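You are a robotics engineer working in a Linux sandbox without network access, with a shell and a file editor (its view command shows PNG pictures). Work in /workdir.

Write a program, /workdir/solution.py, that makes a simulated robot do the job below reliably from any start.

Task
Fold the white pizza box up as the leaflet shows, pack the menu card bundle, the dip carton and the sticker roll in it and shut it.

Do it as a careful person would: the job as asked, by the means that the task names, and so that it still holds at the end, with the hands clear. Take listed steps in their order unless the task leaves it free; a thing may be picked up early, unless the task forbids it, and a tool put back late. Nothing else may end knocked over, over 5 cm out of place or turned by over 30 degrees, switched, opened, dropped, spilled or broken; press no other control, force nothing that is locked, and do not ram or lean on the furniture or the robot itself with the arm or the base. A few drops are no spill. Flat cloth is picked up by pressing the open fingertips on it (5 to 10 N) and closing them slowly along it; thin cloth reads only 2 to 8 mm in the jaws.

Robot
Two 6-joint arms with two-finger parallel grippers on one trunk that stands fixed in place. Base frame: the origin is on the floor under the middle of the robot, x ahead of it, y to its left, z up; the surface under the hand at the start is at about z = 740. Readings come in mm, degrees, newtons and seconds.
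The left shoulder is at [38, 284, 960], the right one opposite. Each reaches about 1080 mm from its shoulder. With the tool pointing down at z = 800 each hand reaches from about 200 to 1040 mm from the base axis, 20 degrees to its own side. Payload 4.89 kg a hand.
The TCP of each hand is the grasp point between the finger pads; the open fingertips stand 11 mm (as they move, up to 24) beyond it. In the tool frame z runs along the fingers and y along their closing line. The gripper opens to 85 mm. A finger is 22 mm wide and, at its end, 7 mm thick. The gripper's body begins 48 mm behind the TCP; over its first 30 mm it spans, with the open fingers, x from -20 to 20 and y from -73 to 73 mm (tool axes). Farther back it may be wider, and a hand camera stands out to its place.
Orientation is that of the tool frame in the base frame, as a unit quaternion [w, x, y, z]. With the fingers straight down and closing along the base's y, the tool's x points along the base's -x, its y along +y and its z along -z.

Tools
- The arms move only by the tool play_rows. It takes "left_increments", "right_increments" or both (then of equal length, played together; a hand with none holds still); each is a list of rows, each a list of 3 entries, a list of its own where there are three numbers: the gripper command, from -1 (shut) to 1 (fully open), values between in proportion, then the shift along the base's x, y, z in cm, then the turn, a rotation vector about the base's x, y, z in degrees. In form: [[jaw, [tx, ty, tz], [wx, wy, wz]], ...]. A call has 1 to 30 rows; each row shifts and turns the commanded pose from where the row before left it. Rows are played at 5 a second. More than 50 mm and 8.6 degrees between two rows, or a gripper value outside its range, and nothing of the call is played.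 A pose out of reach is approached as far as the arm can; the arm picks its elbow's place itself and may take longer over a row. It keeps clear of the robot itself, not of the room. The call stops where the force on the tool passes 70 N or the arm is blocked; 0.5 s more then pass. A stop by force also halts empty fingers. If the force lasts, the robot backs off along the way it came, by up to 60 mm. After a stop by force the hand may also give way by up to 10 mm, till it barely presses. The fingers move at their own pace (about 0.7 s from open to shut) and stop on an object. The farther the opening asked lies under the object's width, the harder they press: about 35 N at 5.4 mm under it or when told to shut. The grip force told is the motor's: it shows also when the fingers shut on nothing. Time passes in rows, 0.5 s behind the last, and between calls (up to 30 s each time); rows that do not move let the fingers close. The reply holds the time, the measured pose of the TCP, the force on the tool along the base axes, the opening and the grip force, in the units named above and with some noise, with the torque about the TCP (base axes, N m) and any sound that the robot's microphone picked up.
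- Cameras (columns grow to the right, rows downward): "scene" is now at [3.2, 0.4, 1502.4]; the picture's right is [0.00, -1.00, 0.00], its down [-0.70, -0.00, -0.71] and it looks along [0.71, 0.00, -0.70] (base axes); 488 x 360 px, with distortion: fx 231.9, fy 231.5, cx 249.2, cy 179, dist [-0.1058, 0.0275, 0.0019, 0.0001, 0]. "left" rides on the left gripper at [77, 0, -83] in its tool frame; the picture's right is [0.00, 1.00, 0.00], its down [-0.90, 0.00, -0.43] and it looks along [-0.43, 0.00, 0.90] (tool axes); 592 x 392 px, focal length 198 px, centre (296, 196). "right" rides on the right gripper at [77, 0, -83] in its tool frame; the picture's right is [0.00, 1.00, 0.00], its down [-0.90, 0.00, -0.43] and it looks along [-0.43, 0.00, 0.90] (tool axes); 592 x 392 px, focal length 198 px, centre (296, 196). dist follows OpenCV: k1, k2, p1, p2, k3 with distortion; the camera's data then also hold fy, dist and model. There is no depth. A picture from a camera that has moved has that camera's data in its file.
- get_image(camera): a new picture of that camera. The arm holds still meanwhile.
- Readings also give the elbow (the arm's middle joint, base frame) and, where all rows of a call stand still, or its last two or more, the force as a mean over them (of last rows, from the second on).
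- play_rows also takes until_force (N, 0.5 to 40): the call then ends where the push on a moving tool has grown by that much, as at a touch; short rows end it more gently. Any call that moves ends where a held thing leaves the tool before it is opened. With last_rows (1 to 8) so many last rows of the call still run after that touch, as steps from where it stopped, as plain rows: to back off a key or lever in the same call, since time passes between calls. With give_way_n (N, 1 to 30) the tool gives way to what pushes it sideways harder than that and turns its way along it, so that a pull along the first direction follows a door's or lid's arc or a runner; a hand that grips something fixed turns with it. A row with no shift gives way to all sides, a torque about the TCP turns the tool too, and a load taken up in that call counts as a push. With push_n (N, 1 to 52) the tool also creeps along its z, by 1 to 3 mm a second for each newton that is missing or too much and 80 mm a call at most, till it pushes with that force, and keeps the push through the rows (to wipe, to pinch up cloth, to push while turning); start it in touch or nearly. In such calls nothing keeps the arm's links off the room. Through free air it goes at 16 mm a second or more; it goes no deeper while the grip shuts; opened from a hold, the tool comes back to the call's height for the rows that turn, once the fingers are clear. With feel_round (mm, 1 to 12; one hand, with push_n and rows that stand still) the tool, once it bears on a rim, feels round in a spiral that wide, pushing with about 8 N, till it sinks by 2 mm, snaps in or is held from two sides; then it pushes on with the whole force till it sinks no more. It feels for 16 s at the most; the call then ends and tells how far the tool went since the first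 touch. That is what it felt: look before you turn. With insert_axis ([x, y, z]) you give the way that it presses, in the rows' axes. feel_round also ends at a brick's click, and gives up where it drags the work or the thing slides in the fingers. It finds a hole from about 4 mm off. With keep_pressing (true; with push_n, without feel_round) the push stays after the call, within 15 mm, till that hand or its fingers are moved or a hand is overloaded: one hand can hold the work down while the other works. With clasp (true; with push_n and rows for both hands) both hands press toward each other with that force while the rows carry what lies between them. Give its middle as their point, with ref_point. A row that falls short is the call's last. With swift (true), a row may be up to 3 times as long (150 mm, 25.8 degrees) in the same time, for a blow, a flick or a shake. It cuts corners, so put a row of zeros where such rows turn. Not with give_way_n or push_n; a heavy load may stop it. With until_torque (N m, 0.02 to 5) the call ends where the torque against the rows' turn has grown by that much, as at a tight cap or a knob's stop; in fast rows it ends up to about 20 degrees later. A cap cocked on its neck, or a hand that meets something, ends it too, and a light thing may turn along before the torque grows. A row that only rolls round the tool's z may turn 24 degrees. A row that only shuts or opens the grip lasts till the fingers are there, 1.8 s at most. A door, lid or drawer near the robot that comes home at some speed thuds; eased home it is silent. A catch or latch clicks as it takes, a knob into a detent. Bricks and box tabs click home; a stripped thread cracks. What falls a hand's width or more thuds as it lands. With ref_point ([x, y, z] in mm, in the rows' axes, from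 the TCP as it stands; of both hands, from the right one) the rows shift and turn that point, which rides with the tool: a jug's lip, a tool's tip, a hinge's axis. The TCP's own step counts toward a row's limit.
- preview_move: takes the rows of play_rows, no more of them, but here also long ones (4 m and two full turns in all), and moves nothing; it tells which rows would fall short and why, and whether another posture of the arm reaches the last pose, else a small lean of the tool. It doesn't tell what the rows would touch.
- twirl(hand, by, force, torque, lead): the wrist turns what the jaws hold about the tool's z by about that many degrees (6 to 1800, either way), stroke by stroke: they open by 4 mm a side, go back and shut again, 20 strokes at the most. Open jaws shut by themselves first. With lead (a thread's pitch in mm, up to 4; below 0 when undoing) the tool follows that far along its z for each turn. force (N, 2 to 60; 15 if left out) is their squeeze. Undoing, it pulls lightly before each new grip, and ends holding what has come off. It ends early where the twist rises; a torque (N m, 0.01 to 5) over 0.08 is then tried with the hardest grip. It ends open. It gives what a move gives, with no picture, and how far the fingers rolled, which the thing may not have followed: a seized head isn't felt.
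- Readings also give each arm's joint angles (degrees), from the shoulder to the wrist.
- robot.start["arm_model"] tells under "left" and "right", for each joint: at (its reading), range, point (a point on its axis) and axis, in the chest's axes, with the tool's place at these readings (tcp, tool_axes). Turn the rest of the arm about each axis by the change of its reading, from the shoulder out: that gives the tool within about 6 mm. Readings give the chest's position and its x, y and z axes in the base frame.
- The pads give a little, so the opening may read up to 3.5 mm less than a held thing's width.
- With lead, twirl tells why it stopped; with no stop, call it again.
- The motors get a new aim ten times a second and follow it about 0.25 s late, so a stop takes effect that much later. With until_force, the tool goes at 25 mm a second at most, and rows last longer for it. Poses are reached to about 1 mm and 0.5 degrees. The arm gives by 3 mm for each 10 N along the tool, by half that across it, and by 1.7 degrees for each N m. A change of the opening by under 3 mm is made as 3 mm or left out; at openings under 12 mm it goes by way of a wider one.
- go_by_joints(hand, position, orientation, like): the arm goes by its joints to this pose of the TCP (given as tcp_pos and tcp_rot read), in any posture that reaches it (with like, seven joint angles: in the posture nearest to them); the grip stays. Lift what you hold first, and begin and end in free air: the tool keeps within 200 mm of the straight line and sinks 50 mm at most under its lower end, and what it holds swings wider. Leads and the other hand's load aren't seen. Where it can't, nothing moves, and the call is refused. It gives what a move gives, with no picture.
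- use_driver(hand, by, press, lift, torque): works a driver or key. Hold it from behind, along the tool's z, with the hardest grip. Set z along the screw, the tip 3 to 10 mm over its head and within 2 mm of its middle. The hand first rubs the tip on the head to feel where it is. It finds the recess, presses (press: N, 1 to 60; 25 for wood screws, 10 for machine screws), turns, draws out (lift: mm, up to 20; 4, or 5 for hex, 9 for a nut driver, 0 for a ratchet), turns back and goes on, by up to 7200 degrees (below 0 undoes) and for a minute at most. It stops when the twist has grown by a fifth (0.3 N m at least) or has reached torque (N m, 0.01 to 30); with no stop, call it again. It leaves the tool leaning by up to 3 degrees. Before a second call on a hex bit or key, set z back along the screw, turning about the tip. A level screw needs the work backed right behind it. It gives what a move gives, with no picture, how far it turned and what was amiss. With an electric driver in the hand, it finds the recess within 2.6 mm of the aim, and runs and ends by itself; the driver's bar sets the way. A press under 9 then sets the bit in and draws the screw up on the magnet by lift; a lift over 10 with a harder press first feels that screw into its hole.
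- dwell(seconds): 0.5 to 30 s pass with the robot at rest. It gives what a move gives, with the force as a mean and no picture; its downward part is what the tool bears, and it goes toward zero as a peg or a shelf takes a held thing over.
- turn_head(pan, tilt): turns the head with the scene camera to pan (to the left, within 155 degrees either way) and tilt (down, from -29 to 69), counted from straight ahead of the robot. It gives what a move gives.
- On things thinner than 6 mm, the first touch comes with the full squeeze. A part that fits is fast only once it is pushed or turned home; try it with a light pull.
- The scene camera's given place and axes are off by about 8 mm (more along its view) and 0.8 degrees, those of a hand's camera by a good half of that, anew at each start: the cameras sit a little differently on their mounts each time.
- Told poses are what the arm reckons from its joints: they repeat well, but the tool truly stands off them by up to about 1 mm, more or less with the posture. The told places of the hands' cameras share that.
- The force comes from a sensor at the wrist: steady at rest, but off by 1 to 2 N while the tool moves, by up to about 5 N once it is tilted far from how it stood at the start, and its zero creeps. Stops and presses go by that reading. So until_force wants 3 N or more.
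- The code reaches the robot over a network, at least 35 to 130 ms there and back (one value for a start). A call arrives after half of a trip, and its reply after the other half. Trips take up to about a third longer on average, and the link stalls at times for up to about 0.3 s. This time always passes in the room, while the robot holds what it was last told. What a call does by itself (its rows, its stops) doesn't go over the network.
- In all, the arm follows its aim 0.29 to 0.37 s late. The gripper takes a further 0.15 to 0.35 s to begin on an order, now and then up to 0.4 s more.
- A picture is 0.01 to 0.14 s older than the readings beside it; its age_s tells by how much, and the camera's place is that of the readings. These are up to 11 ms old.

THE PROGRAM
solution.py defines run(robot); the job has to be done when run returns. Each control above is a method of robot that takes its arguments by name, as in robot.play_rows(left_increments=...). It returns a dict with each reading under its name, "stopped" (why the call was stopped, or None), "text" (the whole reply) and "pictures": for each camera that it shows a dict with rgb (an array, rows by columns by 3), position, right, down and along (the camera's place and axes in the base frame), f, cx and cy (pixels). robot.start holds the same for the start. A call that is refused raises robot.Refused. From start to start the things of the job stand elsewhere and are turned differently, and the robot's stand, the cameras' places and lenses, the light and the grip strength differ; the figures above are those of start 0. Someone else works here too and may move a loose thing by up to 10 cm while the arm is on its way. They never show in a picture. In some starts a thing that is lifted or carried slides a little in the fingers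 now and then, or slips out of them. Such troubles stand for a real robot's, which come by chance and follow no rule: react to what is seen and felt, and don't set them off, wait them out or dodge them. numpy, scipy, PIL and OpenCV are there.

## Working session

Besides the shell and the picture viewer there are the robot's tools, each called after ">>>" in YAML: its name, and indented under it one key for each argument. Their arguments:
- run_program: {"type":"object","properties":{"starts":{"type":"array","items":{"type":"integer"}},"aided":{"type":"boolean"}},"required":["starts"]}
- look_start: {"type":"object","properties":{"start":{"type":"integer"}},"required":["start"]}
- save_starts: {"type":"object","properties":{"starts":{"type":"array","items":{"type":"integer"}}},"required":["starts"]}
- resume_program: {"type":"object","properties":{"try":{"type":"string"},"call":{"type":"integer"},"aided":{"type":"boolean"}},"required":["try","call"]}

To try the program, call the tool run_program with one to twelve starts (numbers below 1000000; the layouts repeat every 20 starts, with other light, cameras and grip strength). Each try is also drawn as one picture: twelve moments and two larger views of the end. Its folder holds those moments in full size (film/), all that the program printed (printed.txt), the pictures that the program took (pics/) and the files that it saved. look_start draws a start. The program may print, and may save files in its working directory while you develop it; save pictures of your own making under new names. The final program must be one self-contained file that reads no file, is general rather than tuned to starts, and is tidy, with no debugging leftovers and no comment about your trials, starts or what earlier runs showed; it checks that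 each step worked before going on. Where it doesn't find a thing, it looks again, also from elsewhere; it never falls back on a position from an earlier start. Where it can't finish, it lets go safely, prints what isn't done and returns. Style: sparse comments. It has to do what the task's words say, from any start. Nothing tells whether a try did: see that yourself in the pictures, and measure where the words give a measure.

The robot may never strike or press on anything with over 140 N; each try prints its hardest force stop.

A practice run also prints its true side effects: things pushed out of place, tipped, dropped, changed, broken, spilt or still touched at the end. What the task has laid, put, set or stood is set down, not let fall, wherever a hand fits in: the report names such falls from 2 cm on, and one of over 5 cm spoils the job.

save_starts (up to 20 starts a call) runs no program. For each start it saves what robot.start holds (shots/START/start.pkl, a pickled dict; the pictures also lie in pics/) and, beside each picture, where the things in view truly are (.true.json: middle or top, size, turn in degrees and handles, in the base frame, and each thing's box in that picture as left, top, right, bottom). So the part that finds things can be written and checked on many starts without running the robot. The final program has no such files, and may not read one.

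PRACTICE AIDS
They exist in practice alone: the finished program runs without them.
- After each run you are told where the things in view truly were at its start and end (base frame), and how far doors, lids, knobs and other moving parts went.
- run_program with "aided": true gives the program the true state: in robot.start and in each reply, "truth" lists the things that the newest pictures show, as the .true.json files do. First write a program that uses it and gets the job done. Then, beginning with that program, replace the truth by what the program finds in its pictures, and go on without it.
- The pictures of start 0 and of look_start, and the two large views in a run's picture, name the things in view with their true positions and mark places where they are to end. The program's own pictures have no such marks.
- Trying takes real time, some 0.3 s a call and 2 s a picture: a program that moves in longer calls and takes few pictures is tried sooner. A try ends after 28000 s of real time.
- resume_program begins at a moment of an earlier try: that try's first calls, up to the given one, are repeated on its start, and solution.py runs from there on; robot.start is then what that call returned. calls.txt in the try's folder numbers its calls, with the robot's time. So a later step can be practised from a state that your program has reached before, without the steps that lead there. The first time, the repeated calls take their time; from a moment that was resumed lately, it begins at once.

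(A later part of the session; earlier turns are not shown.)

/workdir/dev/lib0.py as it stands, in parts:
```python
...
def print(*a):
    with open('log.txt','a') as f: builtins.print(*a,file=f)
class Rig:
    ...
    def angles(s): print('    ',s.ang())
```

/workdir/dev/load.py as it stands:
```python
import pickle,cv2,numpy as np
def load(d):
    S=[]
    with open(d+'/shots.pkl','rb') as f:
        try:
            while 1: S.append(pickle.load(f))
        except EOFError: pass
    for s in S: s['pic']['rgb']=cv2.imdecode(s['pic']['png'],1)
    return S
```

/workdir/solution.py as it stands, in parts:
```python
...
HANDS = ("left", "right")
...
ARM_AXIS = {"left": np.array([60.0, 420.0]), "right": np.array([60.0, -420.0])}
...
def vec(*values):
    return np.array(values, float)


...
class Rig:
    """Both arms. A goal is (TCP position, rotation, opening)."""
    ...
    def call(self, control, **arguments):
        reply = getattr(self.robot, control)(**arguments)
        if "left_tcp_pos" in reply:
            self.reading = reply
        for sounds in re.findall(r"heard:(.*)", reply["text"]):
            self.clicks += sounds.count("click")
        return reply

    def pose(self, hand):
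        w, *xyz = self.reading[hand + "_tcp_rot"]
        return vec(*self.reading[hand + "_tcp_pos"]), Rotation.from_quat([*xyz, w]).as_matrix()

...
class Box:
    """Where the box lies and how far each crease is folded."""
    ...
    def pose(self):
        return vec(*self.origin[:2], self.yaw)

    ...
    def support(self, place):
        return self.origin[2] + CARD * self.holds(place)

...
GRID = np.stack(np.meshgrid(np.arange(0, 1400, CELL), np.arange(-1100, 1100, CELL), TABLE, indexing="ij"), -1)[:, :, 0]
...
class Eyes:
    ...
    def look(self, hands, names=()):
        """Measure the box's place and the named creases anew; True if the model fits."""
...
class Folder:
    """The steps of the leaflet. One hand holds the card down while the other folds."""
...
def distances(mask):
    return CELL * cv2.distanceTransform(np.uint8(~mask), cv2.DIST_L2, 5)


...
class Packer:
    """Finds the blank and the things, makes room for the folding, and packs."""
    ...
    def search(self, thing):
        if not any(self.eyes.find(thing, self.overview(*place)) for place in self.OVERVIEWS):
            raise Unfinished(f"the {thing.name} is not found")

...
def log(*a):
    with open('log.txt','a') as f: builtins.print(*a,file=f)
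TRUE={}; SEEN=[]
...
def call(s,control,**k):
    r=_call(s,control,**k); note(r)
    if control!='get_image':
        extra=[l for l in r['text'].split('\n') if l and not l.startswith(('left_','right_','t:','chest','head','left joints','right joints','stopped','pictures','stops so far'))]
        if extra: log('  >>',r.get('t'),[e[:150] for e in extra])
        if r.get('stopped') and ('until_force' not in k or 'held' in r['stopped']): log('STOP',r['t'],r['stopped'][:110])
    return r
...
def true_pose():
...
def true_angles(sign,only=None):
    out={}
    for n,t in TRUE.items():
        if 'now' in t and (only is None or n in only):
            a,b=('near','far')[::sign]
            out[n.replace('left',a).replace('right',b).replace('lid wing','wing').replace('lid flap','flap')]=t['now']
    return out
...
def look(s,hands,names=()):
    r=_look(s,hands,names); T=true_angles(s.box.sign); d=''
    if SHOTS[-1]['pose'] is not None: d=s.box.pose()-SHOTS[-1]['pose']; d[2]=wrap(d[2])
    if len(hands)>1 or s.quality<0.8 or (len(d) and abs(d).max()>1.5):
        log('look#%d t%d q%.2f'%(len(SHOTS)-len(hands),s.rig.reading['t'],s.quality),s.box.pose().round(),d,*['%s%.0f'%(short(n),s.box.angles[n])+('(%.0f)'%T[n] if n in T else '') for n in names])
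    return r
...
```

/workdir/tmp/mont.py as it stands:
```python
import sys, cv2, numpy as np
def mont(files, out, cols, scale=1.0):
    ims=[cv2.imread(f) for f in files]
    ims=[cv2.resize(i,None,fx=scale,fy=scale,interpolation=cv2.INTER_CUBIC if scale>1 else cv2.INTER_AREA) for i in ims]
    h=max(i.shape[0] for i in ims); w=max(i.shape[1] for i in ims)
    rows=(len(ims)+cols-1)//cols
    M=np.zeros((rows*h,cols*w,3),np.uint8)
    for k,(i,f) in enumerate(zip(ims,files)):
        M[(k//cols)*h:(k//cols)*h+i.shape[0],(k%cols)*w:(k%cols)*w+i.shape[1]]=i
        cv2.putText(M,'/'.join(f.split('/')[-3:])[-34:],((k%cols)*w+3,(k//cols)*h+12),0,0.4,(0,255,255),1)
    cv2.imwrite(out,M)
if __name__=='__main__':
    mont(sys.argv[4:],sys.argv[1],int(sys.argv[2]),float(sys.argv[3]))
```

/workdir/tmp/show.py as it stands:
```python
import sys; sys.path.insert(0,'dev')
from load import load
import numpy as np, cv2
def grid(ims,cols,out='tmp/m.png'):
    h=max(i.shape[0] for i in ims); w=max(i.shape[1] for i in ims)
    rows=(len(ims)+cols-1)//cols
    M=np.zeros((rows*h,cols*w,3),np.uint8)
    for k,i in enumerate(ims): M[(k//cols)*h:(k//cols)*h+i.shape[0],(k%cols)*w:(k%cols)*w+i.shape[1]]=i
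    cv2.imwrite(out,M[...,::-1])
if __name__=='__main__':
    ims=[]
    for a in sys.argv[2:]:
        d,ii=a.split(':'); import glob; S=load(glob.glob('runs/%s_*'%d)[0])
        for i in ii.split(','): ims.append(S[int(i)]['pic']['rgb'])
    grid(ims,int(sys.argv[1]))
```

>>> run_program:
  starts: [8,18]
  aided: true

```text
start 8: the program ran to its end; ended at 74 s after 55 calls; force stops 0; side effects: none; picture: runs/047_start8/film.png
truly, at the start (base frame, mm): white pizza box middle [773.0, -269.0, 741.0], turned 33.0 degrees; menu card bundle middle [690.0, 278.0, 749.0], turned 90.0 degrees; white pizza box inside top [772.0, -268.0, 743.0], turned 33.0 degrees; dip carton middle [726.0, -578.0, 752.0], turned 171.0 degrees; sticker roll middle [587.0, -523.0, 751.0], turned -121.0 degrees; white pizza box lid flap middle [586.0, 14.0, 741.0], turned to 0.0 degrees (shut 90.0, open 0.0); white pizza box right lid wing middle [729.0, -17.0, 741.0], turned to 0.0 degrees (shut 90.0, open 0.0); white pizza box lid middle [646.0, -76.0, 741.0], turned to 0.0 degrees (shut 90.0, open 0.0); white pizza box left lid wing middle [558.0, -130.0, 741.0], turned to 0.0 degrees (shut 90.0, open 0.0); white pizza box right back ear middle [802.0, -109.0, 741.0], turned to 0.0 degrees (shut 90.0, open 0.0); white pizza box back wall middle [708.0, -171.0, 741.0], turned to -0.0 degrees (shut 90.0, open 0.0); white pizza box left back ear middle [614.0, -233.0, 741.0], turned to 0.0 degrees (shut 90.0, open 0.0); white pizza box right side middle [867.0, -207.0, 741.0], turned to -0.0 degrees (shut 90.0, open 0.0); white pizza box left side middle [678.0, -332.0, 741.0], turned to 0.0 degrees (shut 90.0, open 0.0); white pizza box left front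 ear middle [743.0, -430.0, 741.0], turned to -0.0 degrees (shut 90.0, open 0.0)
truly, at the end (base frame, mm): white pizza box middle [715.0, -70.0, 742.0], turned 1.0 degrees; menu card bundle middle [816.0, 373.0, 749.0], turned 91.0 degrees; white pizza box inside top [715.0, -69.0, 743.0], turned 1.0 degrees; white pizza box lid middle [713.0, 161.0, 741.0], turned to 0.0 degrees (shut 90.0, open 0.0); white pizza box right lid wing middle [816.0, 165.0, 742.0], turned to 0.0 degrees (shut 90.0, open 0.0); white pizza box right side middle [828.0, -69.0, 742.0], turned to 0.0 degrees (shut 90.0, open 0.0); white pizza box front wall middle [716.0, -189.0, 742.0], turned to 0.0 degrees (shut 90.0, open 0.0); white pizza box lid flap middle [712.0, 269.0, 742.0], turned to 0.1 degrees (shut 90.0, open 0.0); white pizza box right front ear middle [829.0, -187.0, 742.0], turned to 0.0 degrees (shut 90.0, open 0.0); white pizza box wall top middle [717.0, -219.0, 742.0], turned to 0.0 degrees (shut 90.0, open 0.0); white pizza box back wall middle [714.0, 48.0, 742.0], turned to -0.0 degrees (shut 90.0, open 0.0); white pizza box left lid wing middle [610.0, 163.0, 742.0], turned to 0.0 degrees (shut 90.0, open 0.0); white pizza box inner wall middle [717.0, -248.0, 742.0], turned to 0.0 degrees (shut 90.0, open 0.0); white pizza box right back ear middle [827.0, 48.0, 742.0], turned to 0.0 degrees (shut 90.0, open 0.0); white pizza box left side middle [602.0, -72.0, 742.0], turned to 0.0 degrees (shut 90.0, open 0.0); white pizza box left front ear middle [603.0, -189.0, 742.0], turned to 0.0 degrees (shut 90.0, open 0.0)
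truly, parts that move: white pizza box lid flap turns from 90 (shut) to 0 (open) degrees: 0 at the start, 0 to 0.1 on the way, 0.1 at the end; white pizza box right lid wing turns from 90 (shut) to 0 (open) degrees: 0 at the start, 0 to 0 on the way, 0 at the end; white pizza box lid turns from 90 (shut) to 0 (open) degrees: 0 at the start, 0 to 0 on the way, 0 at the end; white pizza box left lid wing turns from 90 (shut) to 0 (open) degrees: 0 at the start, 0 to 0 on the way, 0 at the end; white pizza box right back ear turns from 90 (shut) to 0 (open) degrees: 0 at the start, 0 to 0 on the way, 0 at the end; white pizza box back wall turns from 90 (shut) to 0 (open) degrees: -0 at the start, -0 to -0 on the way, -0 at the end; white pizza box left back ear turns from 90 (shut) to 0 (open) degrees: 0 at the start, 0 to 0 on the way, 0 at the end; white pizza box right side turns from 90 (shut) to 0 (open) degrees: -0 at the start, -0 to -0 on the way, 0 at the end

start 18: the program ran to its end; ended at 71 s after 55 calls; force stops 0; side effects: none; picture: runs/047_start18/film.png
truly, at the start (base frame, mm): white pizza box middle [598.0, -92.0, 741.0], turned 42.0 degrees; menu card bundle middle [545.0, 314.0, 749.0], turned 125.0 degrees; white pizza box inside top [597.0, -91.0, 743.0], turned 42.0 degrees; dip carton middle [685.0, -463.0, 752.0], turned 65.0 degrees; sticker roll middle [511.0, -364.0, 751.0], turned -77.0 degrees; white pizza box right back ear middle [605.0, 71.0, 741.0], turned to 0.0 degrees (shut 90.0, open 0.0); white pizza box right side middle [683.0, -17.0, 741.0], turned to -0.0 degrees (shut 90.0, open 0.0); white pizza box back wall middle [520.0, -4.0, 741.0], turned to -0.0 degrees (shut 90.0, open 0.0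); white pizza box right lid wing middle [520.0, 152.0, 741.0], turned to 0.0 degrees (shut 90.0, open 0.0); white pizza box left front ear middle [592.0, -255.0, 741.0], turned to -0.0 degrees (shut 90.0, open 0.0); leaflet middle [913.0, 34.0, 873.0], turned -84.0 degrees; white pizza box right front ear middle [761.0, -105.0, 741.0], turned to -0.0 degrees (shut 90.0, open 0.0); white pizza box lid middle [445.0, 81.0, 741.0], turned to -0.0 degrees (shut 90.0, open 0.0); white pizza box inner wall middle [716.0, -225.0, 741.0], turned to -0.0 degrees (shut 90.0, open 0.0); white pizza box wall top middle [697.0, -203.0, 741.0], turned to -0.0 degrees (shut 90.0, open 0.0); white pizza box front wall middle [677.0, -181.0, 741.0], turned to -0.0 degrees (shut 90.0, open 0.0)
truly, at the end (base frame, mm): white pizza box middle [568.0, -71.0, 742.0], turned 1.0 degrees; menu card bundle middle [544.0, 405.0, 749.0], turned 125.0 degrees; white pizza box inside top [568.0, -69.0, 743.0], turned 1.0 degrees; dip carton middle [685.0, -463.0, 752.0], turned 65.0 degrees; sticker roll middle [511.0, -364.0, 751.0], turned -77.0 degrees; white pizza box lid middle [565.0, 161.0, 741.0], turned to 0.0 degrees (shut 90.0, open 0.0); white pizza box right lid wing middle [668.0, 165.0, 742.0], turned to 0.0 degrees (shut 90.0, open 0.0); white pizza box right side middle [681.0, -69.0, 742.0], turned to 0.0 degrees (shut 90.0, open 0.0); white pizza box front wall middle [570.0, -189.0, 742.0], turned to 0.0 degrees (shut 90.0, open 0.0); white pizza box lid flap middle [563.0, 269.0, 742.0], turned to 0.0 degrees (shut 90.0, open 0.0); white pizza box right front ear middle [683.0, -187.0, 742.0], turned to 0.0 degrees (shut 90.0, open 0.0); white pizza box wall top middle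 [570.0, -219.0, 742.0], turned to -0.0 degrees (shut 90.0, open 0.0); white pizza box back wall middle [567.0, 48.0, 742.0], turned to -0.0 degrees (shut 90.0, open 0.0); white pizza box right back ear middle [680.0, 48.0, 742.0], turned to 0.0 degrees (shut 90.0, open 0.0); white pizza box left lid wing middle [462.0, 163.0, 742.0], turned to 0.1 degrees (shut 90.0, open 0.0); white pizza box inner wall middle [571.0, -248.0, 742.0], turned to -0.0 degrees (shut 90.0, open 0.0)
truly, parts that move: white pizza box right back ear turns from 90 (shut) to 0 (open) degrees: 0 at the start, 0 to 0 on the way, 0 at the end; white pizza box right side turns from 90 (shut) to 0 (open) degrees: -0 at the start, -0 to -0 on the way, 0 at the end; white pizza box back wall turns from 90 (shut) to 0 (open) degrees: -0 at the start, -0 to -0 on the way, -0 at the end; white pizza box right lid wing turns from 90 (shut) to 0 (open) degrees: 0 at the start, 0 to 0 on the way, 0 at the end; white pizza box left front ear turns from 90 (shut) to 0 (open) degrees: -0 at the start, -0 to -0 on the way, 0 at the end; white pizza box right front ear turns from 90 (shut) to 0 (open) degrees: -0 at the start, -0 to -0 on the way, 0 at the end; white pizza box lid turns from 90 (shut) to 0 (open) degrees: -0 at the start, -0 to -0 on the way, 0 at the end; white pizza box inner wall turns from 90 (shut) to 0 (open) degrees: -0 at the start, -0 to -0 on the way, -0 at the end
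```

```bash
cd /workdir && dev/last 2
```

```text
== /workdir/runs/047_start18
 find#9 menu 10 1.77 [546. 314. 125.] [1. 0.5 0. ]
 find#9 dip 10 1.91 [ 686. -461. 65.] [1.5 2. 0. ]
 find#9 sticker 10 1.75 [ 511. -363. 0.] [0. 1. 0.]
blank [599.7 -92.1 41.6] edge 408.0 target [569.7 -70. 0. ] room [0, 137, 41] 72 [-1.6 2. 3.8 0.4 0. -0.1] [ 2.2 0.7 -7.6 -0.4 0.5 -0. ]
 find#10 menu 1 1.70 [546. 314. 125.] [1. 0.5 0. ]
 grip left 51.0 54.1 17.1 z2.6 [-0.1 -0.1 0.7]
 grip left 62.0 62.4 0.1 z4.8 [0. 0.1 0.8]
look#11 t42 q0.98 [600. -92. 42.] [1.3 0.7 0.1]
 find#14 menu 2 1.69 [546. 405. 124.] [ 1.5 0. -1. ]
look#15 t43 q0.98 [600. -92. 42.] [1.3 0.7 0.1]
look#17 t57 q1.00 [569. -72. 6.] [1.7 0.9 0.1]
look#19 t59 q0.99 [569. -72. 6.] [1.6 0.8 0. ]
look#21 t70 q0.99 [570. -70. 1.] [1.7 0.8 0.2]
== /workdir/runs/047_start8
 find#9 menu 10 1.77 [690. 276. 91.] [ 0. -2. 1.]
 find#9 dip 10 1.93 [ 728. -579. 81.] [ 1.5 -1. 0. ]
 find#9 sticker 10 1.54 [ 588. -524. 0.] [ 0.5 -1. 0. ]
blank [ 773.5 -270. 33.5] edge 560.0 target [715. -70. 0.] room [0, 120, 134] 99 [-1.3 -4.3 3.4 0.4 -0.4 0.7] [-3.1 0.8 1.2 -0.2 0.5 -0.2]
 find#10 menu 1 1.69 [691. 277. 92.] [ 1. -1. 1.5]
 grip left 51.0 54.5 17.5 z2.6 [ 0.3 -0.8 0.4]
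 grip left 62.0 62.3 0.0 z4.5 [-0.3 -0.7 0.3]
look#11 t44 q0.94 [ 774. -270. 34.] [ 0.9 -0.1 0.2]
 find#14 menu 2 1.48 [814. 370. 91.] [-1.5 -2.5 0. ]
look#15 t46 q0.95 [ 774. -270. 34.] [ 0.9 -0.1 0.2]
look#17 t61 q0.98 [720. -77. 3.] [ 1.1 -0.4 0.2]
look#19 t62 q0.98 [720. -77. 3.] [ 1.1 -0.5 0.2]
look#21 t73 q0.99 [716. -71. 1.] [ 1.1 -1. 0.2]
```

```bash
cd /workdir && python tmp/mont.py tmp/m.png 2 2.5 runs/047_start8/map.png runs/047_start18/map.png; dev/build -
```

```text
1172 solution.py
```

View /workdir/tmp/m.png

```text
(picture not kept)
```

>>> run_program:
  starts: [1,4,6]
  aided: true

```text
start 1: the program ran to its end; ended at 537 s after 286 calls; force stops 0; side effects: none; picture: runs/048_start1/film.png
truly, at the start (base frame, mm): white pizza box middle [662.0, -16.0, 741.0], turned -21.0 degrees; menu card bundle middle [778.0, 455.0, 749.0], turned 146.0 degrees; white pizza box inside top [663.0, -14.0, 743.0], turned -21.0 degrees; dip carton middle [669.0, -277.0, 752.0], turned 20.0 degrees; sticker roll middle [807.0, -380.0, 751.0], turned 124.0 degrees; white pizza box inner wall middle [600.0, -182.0, 741.0], turned to -0.0 degrees (shut 90.0, open 0.0); white pizza box left lid wing middle [648.0, 240.0, 741.0], turned to 0.0 degrees (shut 90.0, open 0.0); white pizza box wall top middle [610.0, -155.0, 741.0], turned to -0.0 degrees (shut 90.0, open 0.0); white pizza box left back ear middle [598.0, 134.0, 741.0], turned to 0.0 degrees (shut 90.0, open 0.0); white pizza box lid middle [743.0, 201.0, 741.0], turned to 0.0 degrees (shut 90.0, open 0.0); white pizza box left front ear middle [515.0, -86.0, 741.0], turned to -0.0 degrees (shut 90.0, open 0.0); white pizza box front wall middle [620.0, -127.0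, 741.0], turned to -0.0 degrees (shut 90.0, open 0.0); white pizza box back wall middle [704.0, 95.0, 741.0], turned to -0.0 degrees (shut 90.0, open 0.0); white pizza box lid flap middle [782.0, 302.0, 741.0], turned to 0.0 degrees (shut 90.0, open 0.0); white pizza box left side middle [556.0, 24.0, 741.0], turned to -0.0 degrees (shut 90.0, open 0.0); white pizza box right lid wing middle [841.0, 168.0, 741.0], turned to 0.0 degrees (shut 90.0, open 0.0)
truly, at the end (base frame, mm): white pizza box middle [679.0, 78.0, 742.0], turned -11.0 degrees; menu card bundle middle [779.0, 489.0, 749.0], turned 174.0 degrees; white pizza box inside top [679.0, 80.0, 743.0], turned -11.0 degrees; dip carton middle [669.0, -277.0, 752.0], turned 20.0 degrees; sticker roll middle [807.0, -380.0, 751.0], turned 124.0 degrees; white pizza box wall top middle [662.0, -9.0, 795.0], turned to 89.4 degrees (shut 90.0, open 0.0); white pizza box right side middle [764.0, 62.0, 768.0], turned to 89.3 degrees (shut 90.0, open 0.0); white pizza box right front ear middle [718.0, -19.0, 768.0], turned to 89.6 degrees (shut 90.0, open 0.0); white pizza box right lid wing middle [800.0, 294.0, 762.0], turned to 99.8 degrees (shut 90.0, open 0.0); white pizza box inner wall middle [663.0, -5.0, 768.0], turned to 89.8 degrees (shut 90.0, open 0.0); white pizza box front wall middle [661.0, -12.0, 768.0], turned to 89.5 degrees (shut 90.0, open 0.0); white pizza box lid middle [722.0, 306.0, 741.0], turned to 0.0 degrees (shut 90.0, open 0.0); white pizza box left front ear middle [605.0, 2.0, 768.0], turned to 89.6 degrees (shut 90.0, open 0.0); white pizza box right back ear middle [752.0, 157.0, 768.0], turned to 84.6 degrees (shut 90.0, open 0.0); white pizza box left lid wing middle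 [646.0, 324.0, 762.0], turned to 100.3 degrees (shut 90.0, open 0.0); white pizza box left side middle [593.0, 95.0, 768.0], turned to 89.3 degrees (shut 90.0, open 0.0)
truly, parts that move: white pizza box inner wall turns from 90 (shut) to 0 (open) degrees: -0 at the start, -0 to 125 on the way, 89.8 at the end; white pizza box left lid wing turns from 90 (shut) to 0 (open) degrees: 0 at the start, 0 to 170 on the way, 100.3 at the end; white pizza box wall top turns from 90 (shut) to 0 (open) degrees: -0 at the start, -7.8 to 90.8 on the way, 89.4 at the end; white pizza box left back ear turns from 90 (shut) to 0 (open) degrees: 0 at the start, -41.7 to 156.2 on the way, 86.7 at the end; white pizza box lid turns from 90 (shut) to 0 (open) degrees: 0 at the start, -0.1 to 5 on the way, 0 at the end; white pizza box left front ear turns from 90 (shut) to 0 (open) degrees: -0 at the start, -41.7 to 157.2 on the way, 89.6 at the end; white pizza box front wall turns from 90 (shut) to 0 (open) degrees: -0 at the start, -0 to 90.5 on the way, 89.5 at the end; white pizza box back wall turns from 90 (shut) to 0 (open) degrees: -0 at the start, -0.1 to 4.5 on the way, -0 at the end
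Not done: the flap is not folded.

start 4: the program ran to its end; ended at 220 s after 128 calls; force stops 0; side effects: none; picture: runs/048_start4/film.png
truly, at the start (base frame, mm): white pizza box middle [727.0, 13.0, 741.0], turned 12.0 degrees; menu card bundle middle [746.0, 489.0, 749.0], turned 18.0 degrees; white pizza box inside top [726.0, 15.0, 743.0], turned 12.0 degrees; dip carton middle [809.0, -241.0, 752.0], turned -173.0 degrees; sticker roll middle [1022.0, -136.0, 751.0], turned -53.0 degrees; white pizza box left lid wing middle [578.0, 222.0, 741.0], turned to 0.0 degrees (shut 90.0, open 0.0); white pizza box lid middle [680.0, 239.0, 741.0], turned to -0.0 degrees (shut 90.0, open 0.0); white pizza box left back ear middle [592.0, 105.0, 741.0], turned to 0.0 degrees (shut 90.0, open 0.0); white pizza box lid flap middle [658.0, 346.0, 741.0], turned to 0.0 degrees (shut 90.0, open 0.0); white pizza box back wall middle [703.0, 129.0, 741.0], turned to -0.0 degrees (shut 90.0, open 0.0); white pizza box right lid wing middle [780.0, 264.0, 741.0], turned to 0.0 degrees (shut 90.0, open 0.0); white pizza box right back ear middle [813.0, 151.0, 741.0], turned to 0.0 degrees (shut 90.0, open 0.0); white pizza box inner wall middle [763.0, -161.0, 741.0], turned to -0.0 degrees (shut 90.0, open 0.0); white pizza box left front ear middle [640.0, -125.0, 741.0], turned to -0.0 degrees (shut 90.0, open 0.0); white pizza box left side middle [616.0, -10.0, 741.0], turned to -0.0 degrees (shut 90.0, open 0.0); white pizza box wall top middle [757.0, -132.0, 741.0], turned to -0.0 degrees (shut 90.0, open 0.0)
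truly, at the end (base frame, mm): white pizza box middle [716.0, 38.0, 742.0], turned 1.0 degrees; menu card bundle middle [746.0, 489.0, 749.0], turned 18.0 degrees; white pizza box inside top [716.0, 40.0, 743.0], turned 1.0 degrees; dip carton middle [809.0, -241.0, 752.0], turned -173.0 degrees; sticker roll middle [1022.0, -136.0, 751.0], turned -53.0 degrees; white pizza box lid middle [711.0, 269.0, 741.0], turned to 0.0 degrees (shut 90.0, open 0.0); white pizza box right lid wing middle [814.0, 275.0, 742.0], turned to 0.0 degrees (shut 90.0, open 0.0); white pizza box left side middle [630.0, 36.0, 768.0], turned to 90.9 degrees (shut 90.0, open 0.0); white pizza box right side middle [829.0, 41.0, 742.0], turned to 0.0 degrees (shut 90.0, open 0.0); white pizza box front wall middle [719.0, -80.0, 742.0], turned to 0.0 degrees (shut 90.0, open 0.0); white pizza box lid flap middle [709.0, 378.0, 742.0], turned to 0.0 degrees (shut 90.0, open 0.0); white pizza box right front ear middle [832.0, -77.0, 742.0], turned to 0.0 degrees (shut 90.0, open 0.0); white pizza box wall top middle [719.0, -110.0, 742.0], turned to -0.0 degrees (shut 90.0, open 0.0); white pizza box left front ear middle [619.0, -78.0, 768.0], turned to -27.4 degrees (shut 90.0, open 0.0); white pizza box back wall middle [713.0, 156.0, 741.0], turned to -0.0 degrees (shut 90.0, open 0.0); white pizza box left lid wing middle [608.0, 271.0, 742.0], turned to 0.0 degrees (shut 90.0, open 0.0)
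truly, parts that move: white pizza box left lid wing turns from 90 (shut) to 0 (open) degrees: 0 at the start, 0 to 0 on the way, 0 at the end; white pizza box lid turns from 90 (shut) to 0 (open) degrees: -0 at the start, -0 to -0 on the way, 0 at the end; white pizza box left back ear turns from 90 (shut) to 0 (open) degrees: 0 at the start, -53.4 to 0 on the way, -27.3 at the end; white pizza box lid flap turns from 90 (shut) to 0 (open) degrees: 0 at the start, 0 to 0 on the way, 0 at the end; white pizza box back wall turns from 90 (shut) to 0 (open) degrees: -0 at the start, -0 to -0 on the way, -0 at the end; white pizza box right lid wing turns from 90 (shut) to 0 (open) degrees: 0 at the start, 0 to 0 on the way, 0 at the end; white pizza box right back ear turns from 90 (shut) to 0 (open) degrees: 0 at the start, 0 to 0.1 on the way, 0.1 at the end; white pizza box inner wall turns from 90 (shut) to 0 (open) degrees: -0 at the start, -0 to -0 on the way, -0 at the end
Not done: the far side is not folded.

start 6: the program ran to its end; ended at 318 s after 161 calls; force stops 0; side effects: pizza front is still touched; pizza roll is still touched; pizza left front ear is still touched; pizza inner is still touched; picture: runs/048_start6/film.png
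truly, at the start (base frame, mm): white pizza box middle [673.0, -14.0, 741.0], turned -161.0 degrees; menu card bundle middle [745.0, 375.0, 749.0], turned 165.0 degrees; white pizza box inside top [673.0, -16.0, 743.0], turned -161.0 degrees; dip carton middle [649.0, -398.0, 752.0], turned 41.0 degrees; sticker roll middle [528.0, -243.0, 751.0], turned 63.0 degrees; white pizza box inner wall middle [616.0, 154.0, 741.0], turned to -0.0 degrees (shut 90.0, open 0.0); white pizza box wall top middle [625.0, 126.0, 741.0], turned to -0.0 degrees (shut 90.0, open 0.0); white pizza box right front ear middle [528.0, 61.0, 741.0], turned to -0.0 degrees (shut 90.0, open 0.0); white pizza box front wall middle [635.0, 98.0, 741.0], turned to -0.0 degrees (shut 90.0, open 0.0); white pizza box right lid wing middle [650.0, -270.0, 741.0], turned to 0.0 degrees (shut 90.0, open 0.0); white pizza box right back ear middle [603.0, -162.0, 741.0], turned to 0.0 degrees (shut 90.0, open 0.0); white pizza box left front ear middle [742.0, 133.0, 741.0], turned to -0.0 degrees (shut 90.0, open 0.0); white pizza box right side middle [565.0, -50.0, 741.0], turned to 0.0 degrees (shut 90.0, open 0.0); white pizza box lid middle [747.0, -234.0, 741.0], turned to 0.0 degrees (shut 90.0, open 0.0); white pizza box lid flap middle [781.0, -336.0, 741.0], turned to 0.0 degrees (shut 90.0, open 0.0); white pizza box back wall middle [710.0, -126.0, 741.0], turned to -0.0 degrees (shut 90.0, open 0.0)
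truly, at the end (base frame, mm): white pizza box middle [509.0, 59.0, 1005.0], turned 178.0 degrees; menu card bundle middle [745.0, 375.0, 749.0], turned 165.0 degrees; white pizza box inside top [509.0, 57.0, 1005.0], turned 178.0 degrees; dip carton middle [649.0, -398.0, 752.0], turned 41.0 degrees; sticker roll middle [523.0, -242.0, 751.0], turned 62.0 degrees; white pizza box left front ear middle [579.0, 120.0, 1072.0], turned to 81.6 degrees (shut 90.0, open 0.0); white pizza box inner wall middle [523.0, 124.0, 1120.0], turned to 81.4 degrees (shut 90.0, open 0.0); white pizza box wall top middle [523.0, 148.0, 1107.0], turned to -0.8 degrees (shut 90.0, open 0.0); white pizza box front wall middle [519.0, 142.0, 1078.0], turned to 48.0 degrees (shut 90.0, open 0.0); white pizza box right front ear middle [460.0, 124.0, 1081.0], turned to 86.8 degrees (shut 90.0, open 0.0); white pizza box left side middle [599.0, 42.0, 1018.0], turned to 83.9 degrees (shut 90.0, open 0.0); white pizza box left back ear middle [563.0, -36.0, 977.0], turned to 84.0 degrees (shut 90.0, open 0.0); white pizza box right side middle [423.0, 49.0, 1037.0], turned to 87.9 degrees (shut 90.0, open 0.0); white pizza box back wall middle [498.0, -41.0, 943.0], turned to -1.8 degrees (shut 90.0, open 0.0); white pizza box right back ear middle [445.0, -30.0, 988.0], turned to 85.3 degrees (shut 90.0, open 0.0); white pizza box lid middle [488.0, -135.0, 881.0], turned to -0.7 degrees (shut 90.0, open 0.0)
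truly, parts that move: white pizza box inner wall turns from 90 (shut) to 0 (open) degrees: -0 at the start, -0 to 108.6 on the way, 81.4 at the end; white pizza box wall top turns from 90 (shut) to 0 (open) degrees: -0 at the start, -1.9 to 10.3 on the way, -0.8 at the end; white pizza box right front ear turns from 90 (shut) to 0 (open) degrees: -0 at the start, -46.1 to 156.4 on the way, 86.8 at the end; white pizza box front wall turns from 90 (shut) to 0 (open) degrees: -0 at the start, -0.1 to 82.1 on the way, 48 at the end; white pizza box right lid wing turns from 90 (shut) to 0 (open) degrees: 0 at the start, 0 to 0.3 on the way, 0.3 at the end; white pizza box right back ear turns from 90 (shut) to 0 (open) degrees: 0 at the start, -46 to 153.7 on the way, 85.3 at the end; white pizza box left front ear turns from 90 (shut) to 0 (open) degrees: -0 at the start, -33.5 to 151.3 on the way, 81.6 at the end; white pizza box right side turns from 90 (shut) to 0 (open) degrees: 0 at the start, 0 to 151.3 on the way, 87.9 at the end
Not done: the box cannot be made out.
```

```bash
cd /workdir && dev/last 3
```

```text
== /workdir/runs/048_start1
 find#9 menu 10 1.75 [776. 454. -34.] [-1.5 -0.5 0.5]
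 find#9 dip 10 1.89 [ 670. -277. 20.] [1. 0. 0.]
 find#9 sticker 10 1.67 [ 807. -381. 0.] [ 0. -1. -0.]
blank [662.5 -16.3 339.5] edge 504.0 target [652.5 40. 360. ] room [46, 32, 179] 67 [-7. -1.1 2.7 0.6 0.1 0.5] [ 4.9 -2.3 0.5 0.1 -0.2 -0.4]
look#10 t22 q0.97 [663. -16. 339.] [ 0.7 -0.2 -0. ]
look#12 t35 q0.97 [656. 39. 359.] [ 0.5 -0.2 -0. ]
look#15 t80 q0.96 [656. 42. 359.] [0.2 0.1 0.1] ns87(87) nfe-18(-19) nbe-18(-19)
look#18 t125 q0.95 [654. 42. 359.] [ 0.4 -0.4 0. ] fs86(86) ffe-13(-14) fbe-14(-14)
look#21 t203 q0.94 [656. 43. 359.] [ 0.3 -0.5 -0. ] nfe92(90) nbe84(87) ffe88(83) fbe82(85) ns85(85) fs83(84)
TROUBLE the card is not under the hand
STOP 274.6 stopped in row 5 (right hand): the held thing left the tool; the commanded pose is now the measured one
look#24 t276 q0.70 [685. 91. 349.] [0.1 0.6 0.2] fw41(44) wt23(1) iw30(50) ns85(85) fs81(83)
 >> 320.9 ['heard: click, click']
look#27 t336 q0.71 [685. 92. 349.] [0. 1.5 0.4] fw87(90) wt124(90) iw-14(90) ns90(89) fs88(89)
 >> 344.1 ['right hand out of reach, approached as far as the arm can: row 6 (row 6: joint 3 at its end (1 is at the shoulder); short by 9.0 mm and 0.0 degrees)']
TROUBLE the card is not under the hand
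look#29 t352 q0.73 [685. 90. 349.] [-0.3 -0.7 0.2] nw17(1)
look#32 t398 q0.89 [686. 87. 349.] [-0.4 -0.6 0.2] nw101(100)
look#35 t443 q0.89 [684. 86. 349.] [-0.1 -0.2 0.1] fw99(100)
TROUBLE something is in the hand's way
look#38 t466 q0.99 [683. 84. 349.] [-0.4 -0.5 -0.1] flap18(16)
TROUBLE something is in the hand's way
look#41 t489 q0.99 [681. 82. 349.] [-0.5 -0.1 0.1] flap17(16)
TROUBLE something is in the hand's way
look#44 t512 q0.99 [680. 80. 349.] [-0.6 -0.5 0. ] flap18(16)
TROUBLE something is in the hand's way
look#47 t536 q0.98 [678. 78. 349.] [-0.5 -0.2 0.3] flap17(16)
UNFINISHED the flap is not folded
== /workdir/runs/048_start4
 find#9 menu 10 1.73 [746. 488. 18.] [-0.5 -1. -0.5]
 find#9 dip 10 1.88 [ 808. -242. 7.] [-1. -0.5 0. ]
 find#9 sticker 10 1.25 [1020. -136. 0.] [-1.5 0. -0. ]
blank [726.4 13.1 11.7] edge 608.0 target [723. 30. 0.] room [32, 25, 121] 96 [ 0.5 -0.9 -1.6 -0.1 0.1 0. ] [-2.8 -2.2 0.3 0.4 0.3 -0.2]
look#10 t23 q0.91 [727. 14. 12.] [0.1 0.3 0. ]
look#12 t35 q0.90 [724. 29. 2.] [-0.3 0.5 -0.1]
look#15 t81 q0.75 [724. 31. 2.] [-0.5 0.2 -0. ] ns47(86) nfe-14(-12) nbe3(-12)
look#17 t93 q0.69 [725. 30. 2.] [ 0.7 -0.1 0.1]
look#18 t119 q0.90 [722. 33. 2.] [-0.5 0.4 -0.1] ns91(91) nfe-27(-27) nbe-27(-27)
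 >> 133.4 ['right hand out of reach, approached as far as the arm can: row 4 (row 4: joint 3 at its end (1 is at the shoulder); short by 21.0 mm and 1.0 degrees)']
TROUBLE no hold on the panel's edge
look#21 t145 q0.87 [720. 34. 1.] [-0.1 0.2 0. ] fs-0(0) ffe0(0) fbe0(0)
 >> 157.9 ['right hand out of reach, approached as far as the arm can: row 4 (row 4: joint 3 at its end (1 is at the shoulder); short by 21.0 mm and 1.0 degrees)']
TROUBLE no hold on the panel's edge
look#24 t170 q0.87 [719. 36. 1.] [-0.5 0.3 0. ] fs-0(0) ffe0(0) fbe0(0)
 >> 182.6 ['right hand out of reach, approached as far as the arm can: row 4 (row 4: joint 3 at its end (1 is at the shoulder); short by 19.0 mm and 1.0 degrees)']
TROUBLE no hold on the panel's edge
look#27 t194 q0.88 [717. 37. 1.] [-0.6 0.3 -0.1] fs-0(0) ffe0(0) fbe0(0)
 >> 207.2 ['right hand out of reach, approached as far as the arm can: row 4 (row 4: joint 3 at its end (1 is at the shoulder); short by 17.0 mm and 1.0 degrees)']
TROUBLE no hold on the panel's edge
look#30 t219 q0.87 [716. 39. 1.] [-0.4 0.3 -0.1] fs-0(0) ffe0(0) fbe0(0)
UNFINISHED the far side is not folded
== /workdir/runs/048_start6
 find#9 menu 10 1.71 [745. 376. 164.] [ 0. 0.5 -1. ]
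 find#9 dip 10 1.84 [ 648. -398. 40.] [-1. 0. -0.5]
 find#9 sticker 10 1.75 [ 527. -242. 0.] [-1. 0.5 -0. ]
blank [672.5 -14.9 198.5] edge 456.0 target [662.5 110. 180. ] room [24, 43, 17] 63 [0. 0.9 5.8 0.3 0.6 0.4] [-2.6 2.5 4.3 -0. 0.1 0. ]
look#10 t23 q0.98 [673. -15. 199.] [-0.5 -0.5 -0. ]
look#12 t37 q0.97 [663. 106. 181.] [-0.2 -0.4 -0.1]
look#15 t83 q0.91 [663. 104. 181.] [-0.4 -0.5 -0. ] ns88(88) nfe-21(-22) nbe-22(-22)
look#18 t130 q0.91 [662. 103. 181.] [-0.4 -0.5 -0. ] fs85(86) ffe-14(-14) fbe-14(-14)
look#21 t208 q0.96 [663. 103. 181.] [-0.5 -0.5 -0.1] nfe93(88) nbe84(86) ffe84(84) fbe83(85) ns86(86) fs83(84)
look#24 t308 q0.11 [610. 103. 179.] [-38.1 38.3 -0.5] fw94(51) wt0(1) iw0(83) ns30(88) fs2(86)
look#26 t312 q0.10 [526. 88. 178.] [-67. 15.6 1. ] fw77(48) wt-3(-1) iw-2(81) ns54(88) fs6(84)
look#28 t317 q0.07 [446. 93. 183.] [-61.9 33.6 6.8] fw79(48) wt-1(-1) iw-1(81) bw37(-2) lid-7(-1) flap-17(0) ns5(88) nfe49(87) nbe31(85) nw27(0) fs4(84) ffe65(82) fbe11(84) fw12(0)
UNFINISHED the box cannot be made out
```

```bash
cd /workdir
cat > dev/res.py <<'E'
#!/usr/bin/env python
"""dev/res.py TRY TIME 'body' : builds a solution.py that resumes at the look before TIME; prints the call number"""
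import sys,subprocess,re; sys.path.insert(0,'/workdir/dev')
from load import load
d,t,body=sys.argv[1],float(sys.argv[2]),sys.argv[3]
S=load('/workdir/runs/'+d)
M={s['hand']:s['mount'].round(2).tolist() for s in S}
last=[s for s in S if s['t']<=t+1][-1]
T={n:x for n,x in last['truth'].items()}
edge=re.search(r'edge ([\d.]+)',open('/workdir/runs/'+d+'/log.txt').read()).group(1)
open('/workdir/dev/_res.py','w').write(f'''
def run(robot):
    rig=Rig(robot); P=Packer(rig); eyes=P.eyes
    for h,m in {M}.items(): eyes.mounts[h][:]=m
    TRUE.update({T})
    for h in HANDS: rig.call('get_image',camera=h)
    for h in HANDS: rig.aim[h]=(*rig.pose(h),0)
    box=eyes.box=P.box=Box(*true_pose()); box.angles.update(true_angles(box.sign))
    for t in P.things: t.pose=vec(*TRUE[t.name]['centre'][:2],TRUE[t.name]['yaw']); t.level=box.support(t.pose)
    P.edge={edge}; P.fixed=distances(GRID[...,0]>1200); F=P.folder=Folder(rig,eyes)
    eyes.look(HANDS); sign=box.sign
    try:
        {body}
    except Unfinished: pass
''')
subprocess.run(['dev/build',*sys.argv[4:],'dev/_res.py'],cwd='/workdir')
L=open('/workdir/runs/'+d+'/calls.txt').read().split('\n')
print([l[:70] for l in L if 'get_image' in l and abs(float(re.search(r't ?=? ?([\d.]+)',l).group(1))-last['t'])<4][-2:])
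E
chmod +x dev/res.py; sed -n 100,112p runs/048_start6/calls.txt | cut -c1-150; ls runs/048_start6/film; python tmp/show.py 3 048:0 >/dev/null; python - <<'E'
import sys; sys.path[:0]=['dev','tmp']
from load import load
from show import grid
A=load('runs/048_start1'); B=load('runs/048_start6')
grid([s['pic']['rgb'] for s in (A[24],A[25],A[29],A[38],B[24],B[25])],3)
E
```

```text
100 193.2 s play_rows
101 195.8 s dwell
102 197.5 s play_rows
103 198.7 s play_rows
104 199.6 s play_rows
105 201.6 s play_rows
106 202.5 s play_rows
107 206.5 s play_rows
108 208.5 s play_rows
109 208.6 s get_image
110 208.8 s get_image
111 211.3 s play_rows
112 213.5 s play_rows
00_0s.png
01_18s.png
02_41s.png
03_60s.png
04_77s.png
05_95s.png
06_128s.png
07_153s.png
08_182s.png
09_218s.png
10_274s.png
11_318s.png
```

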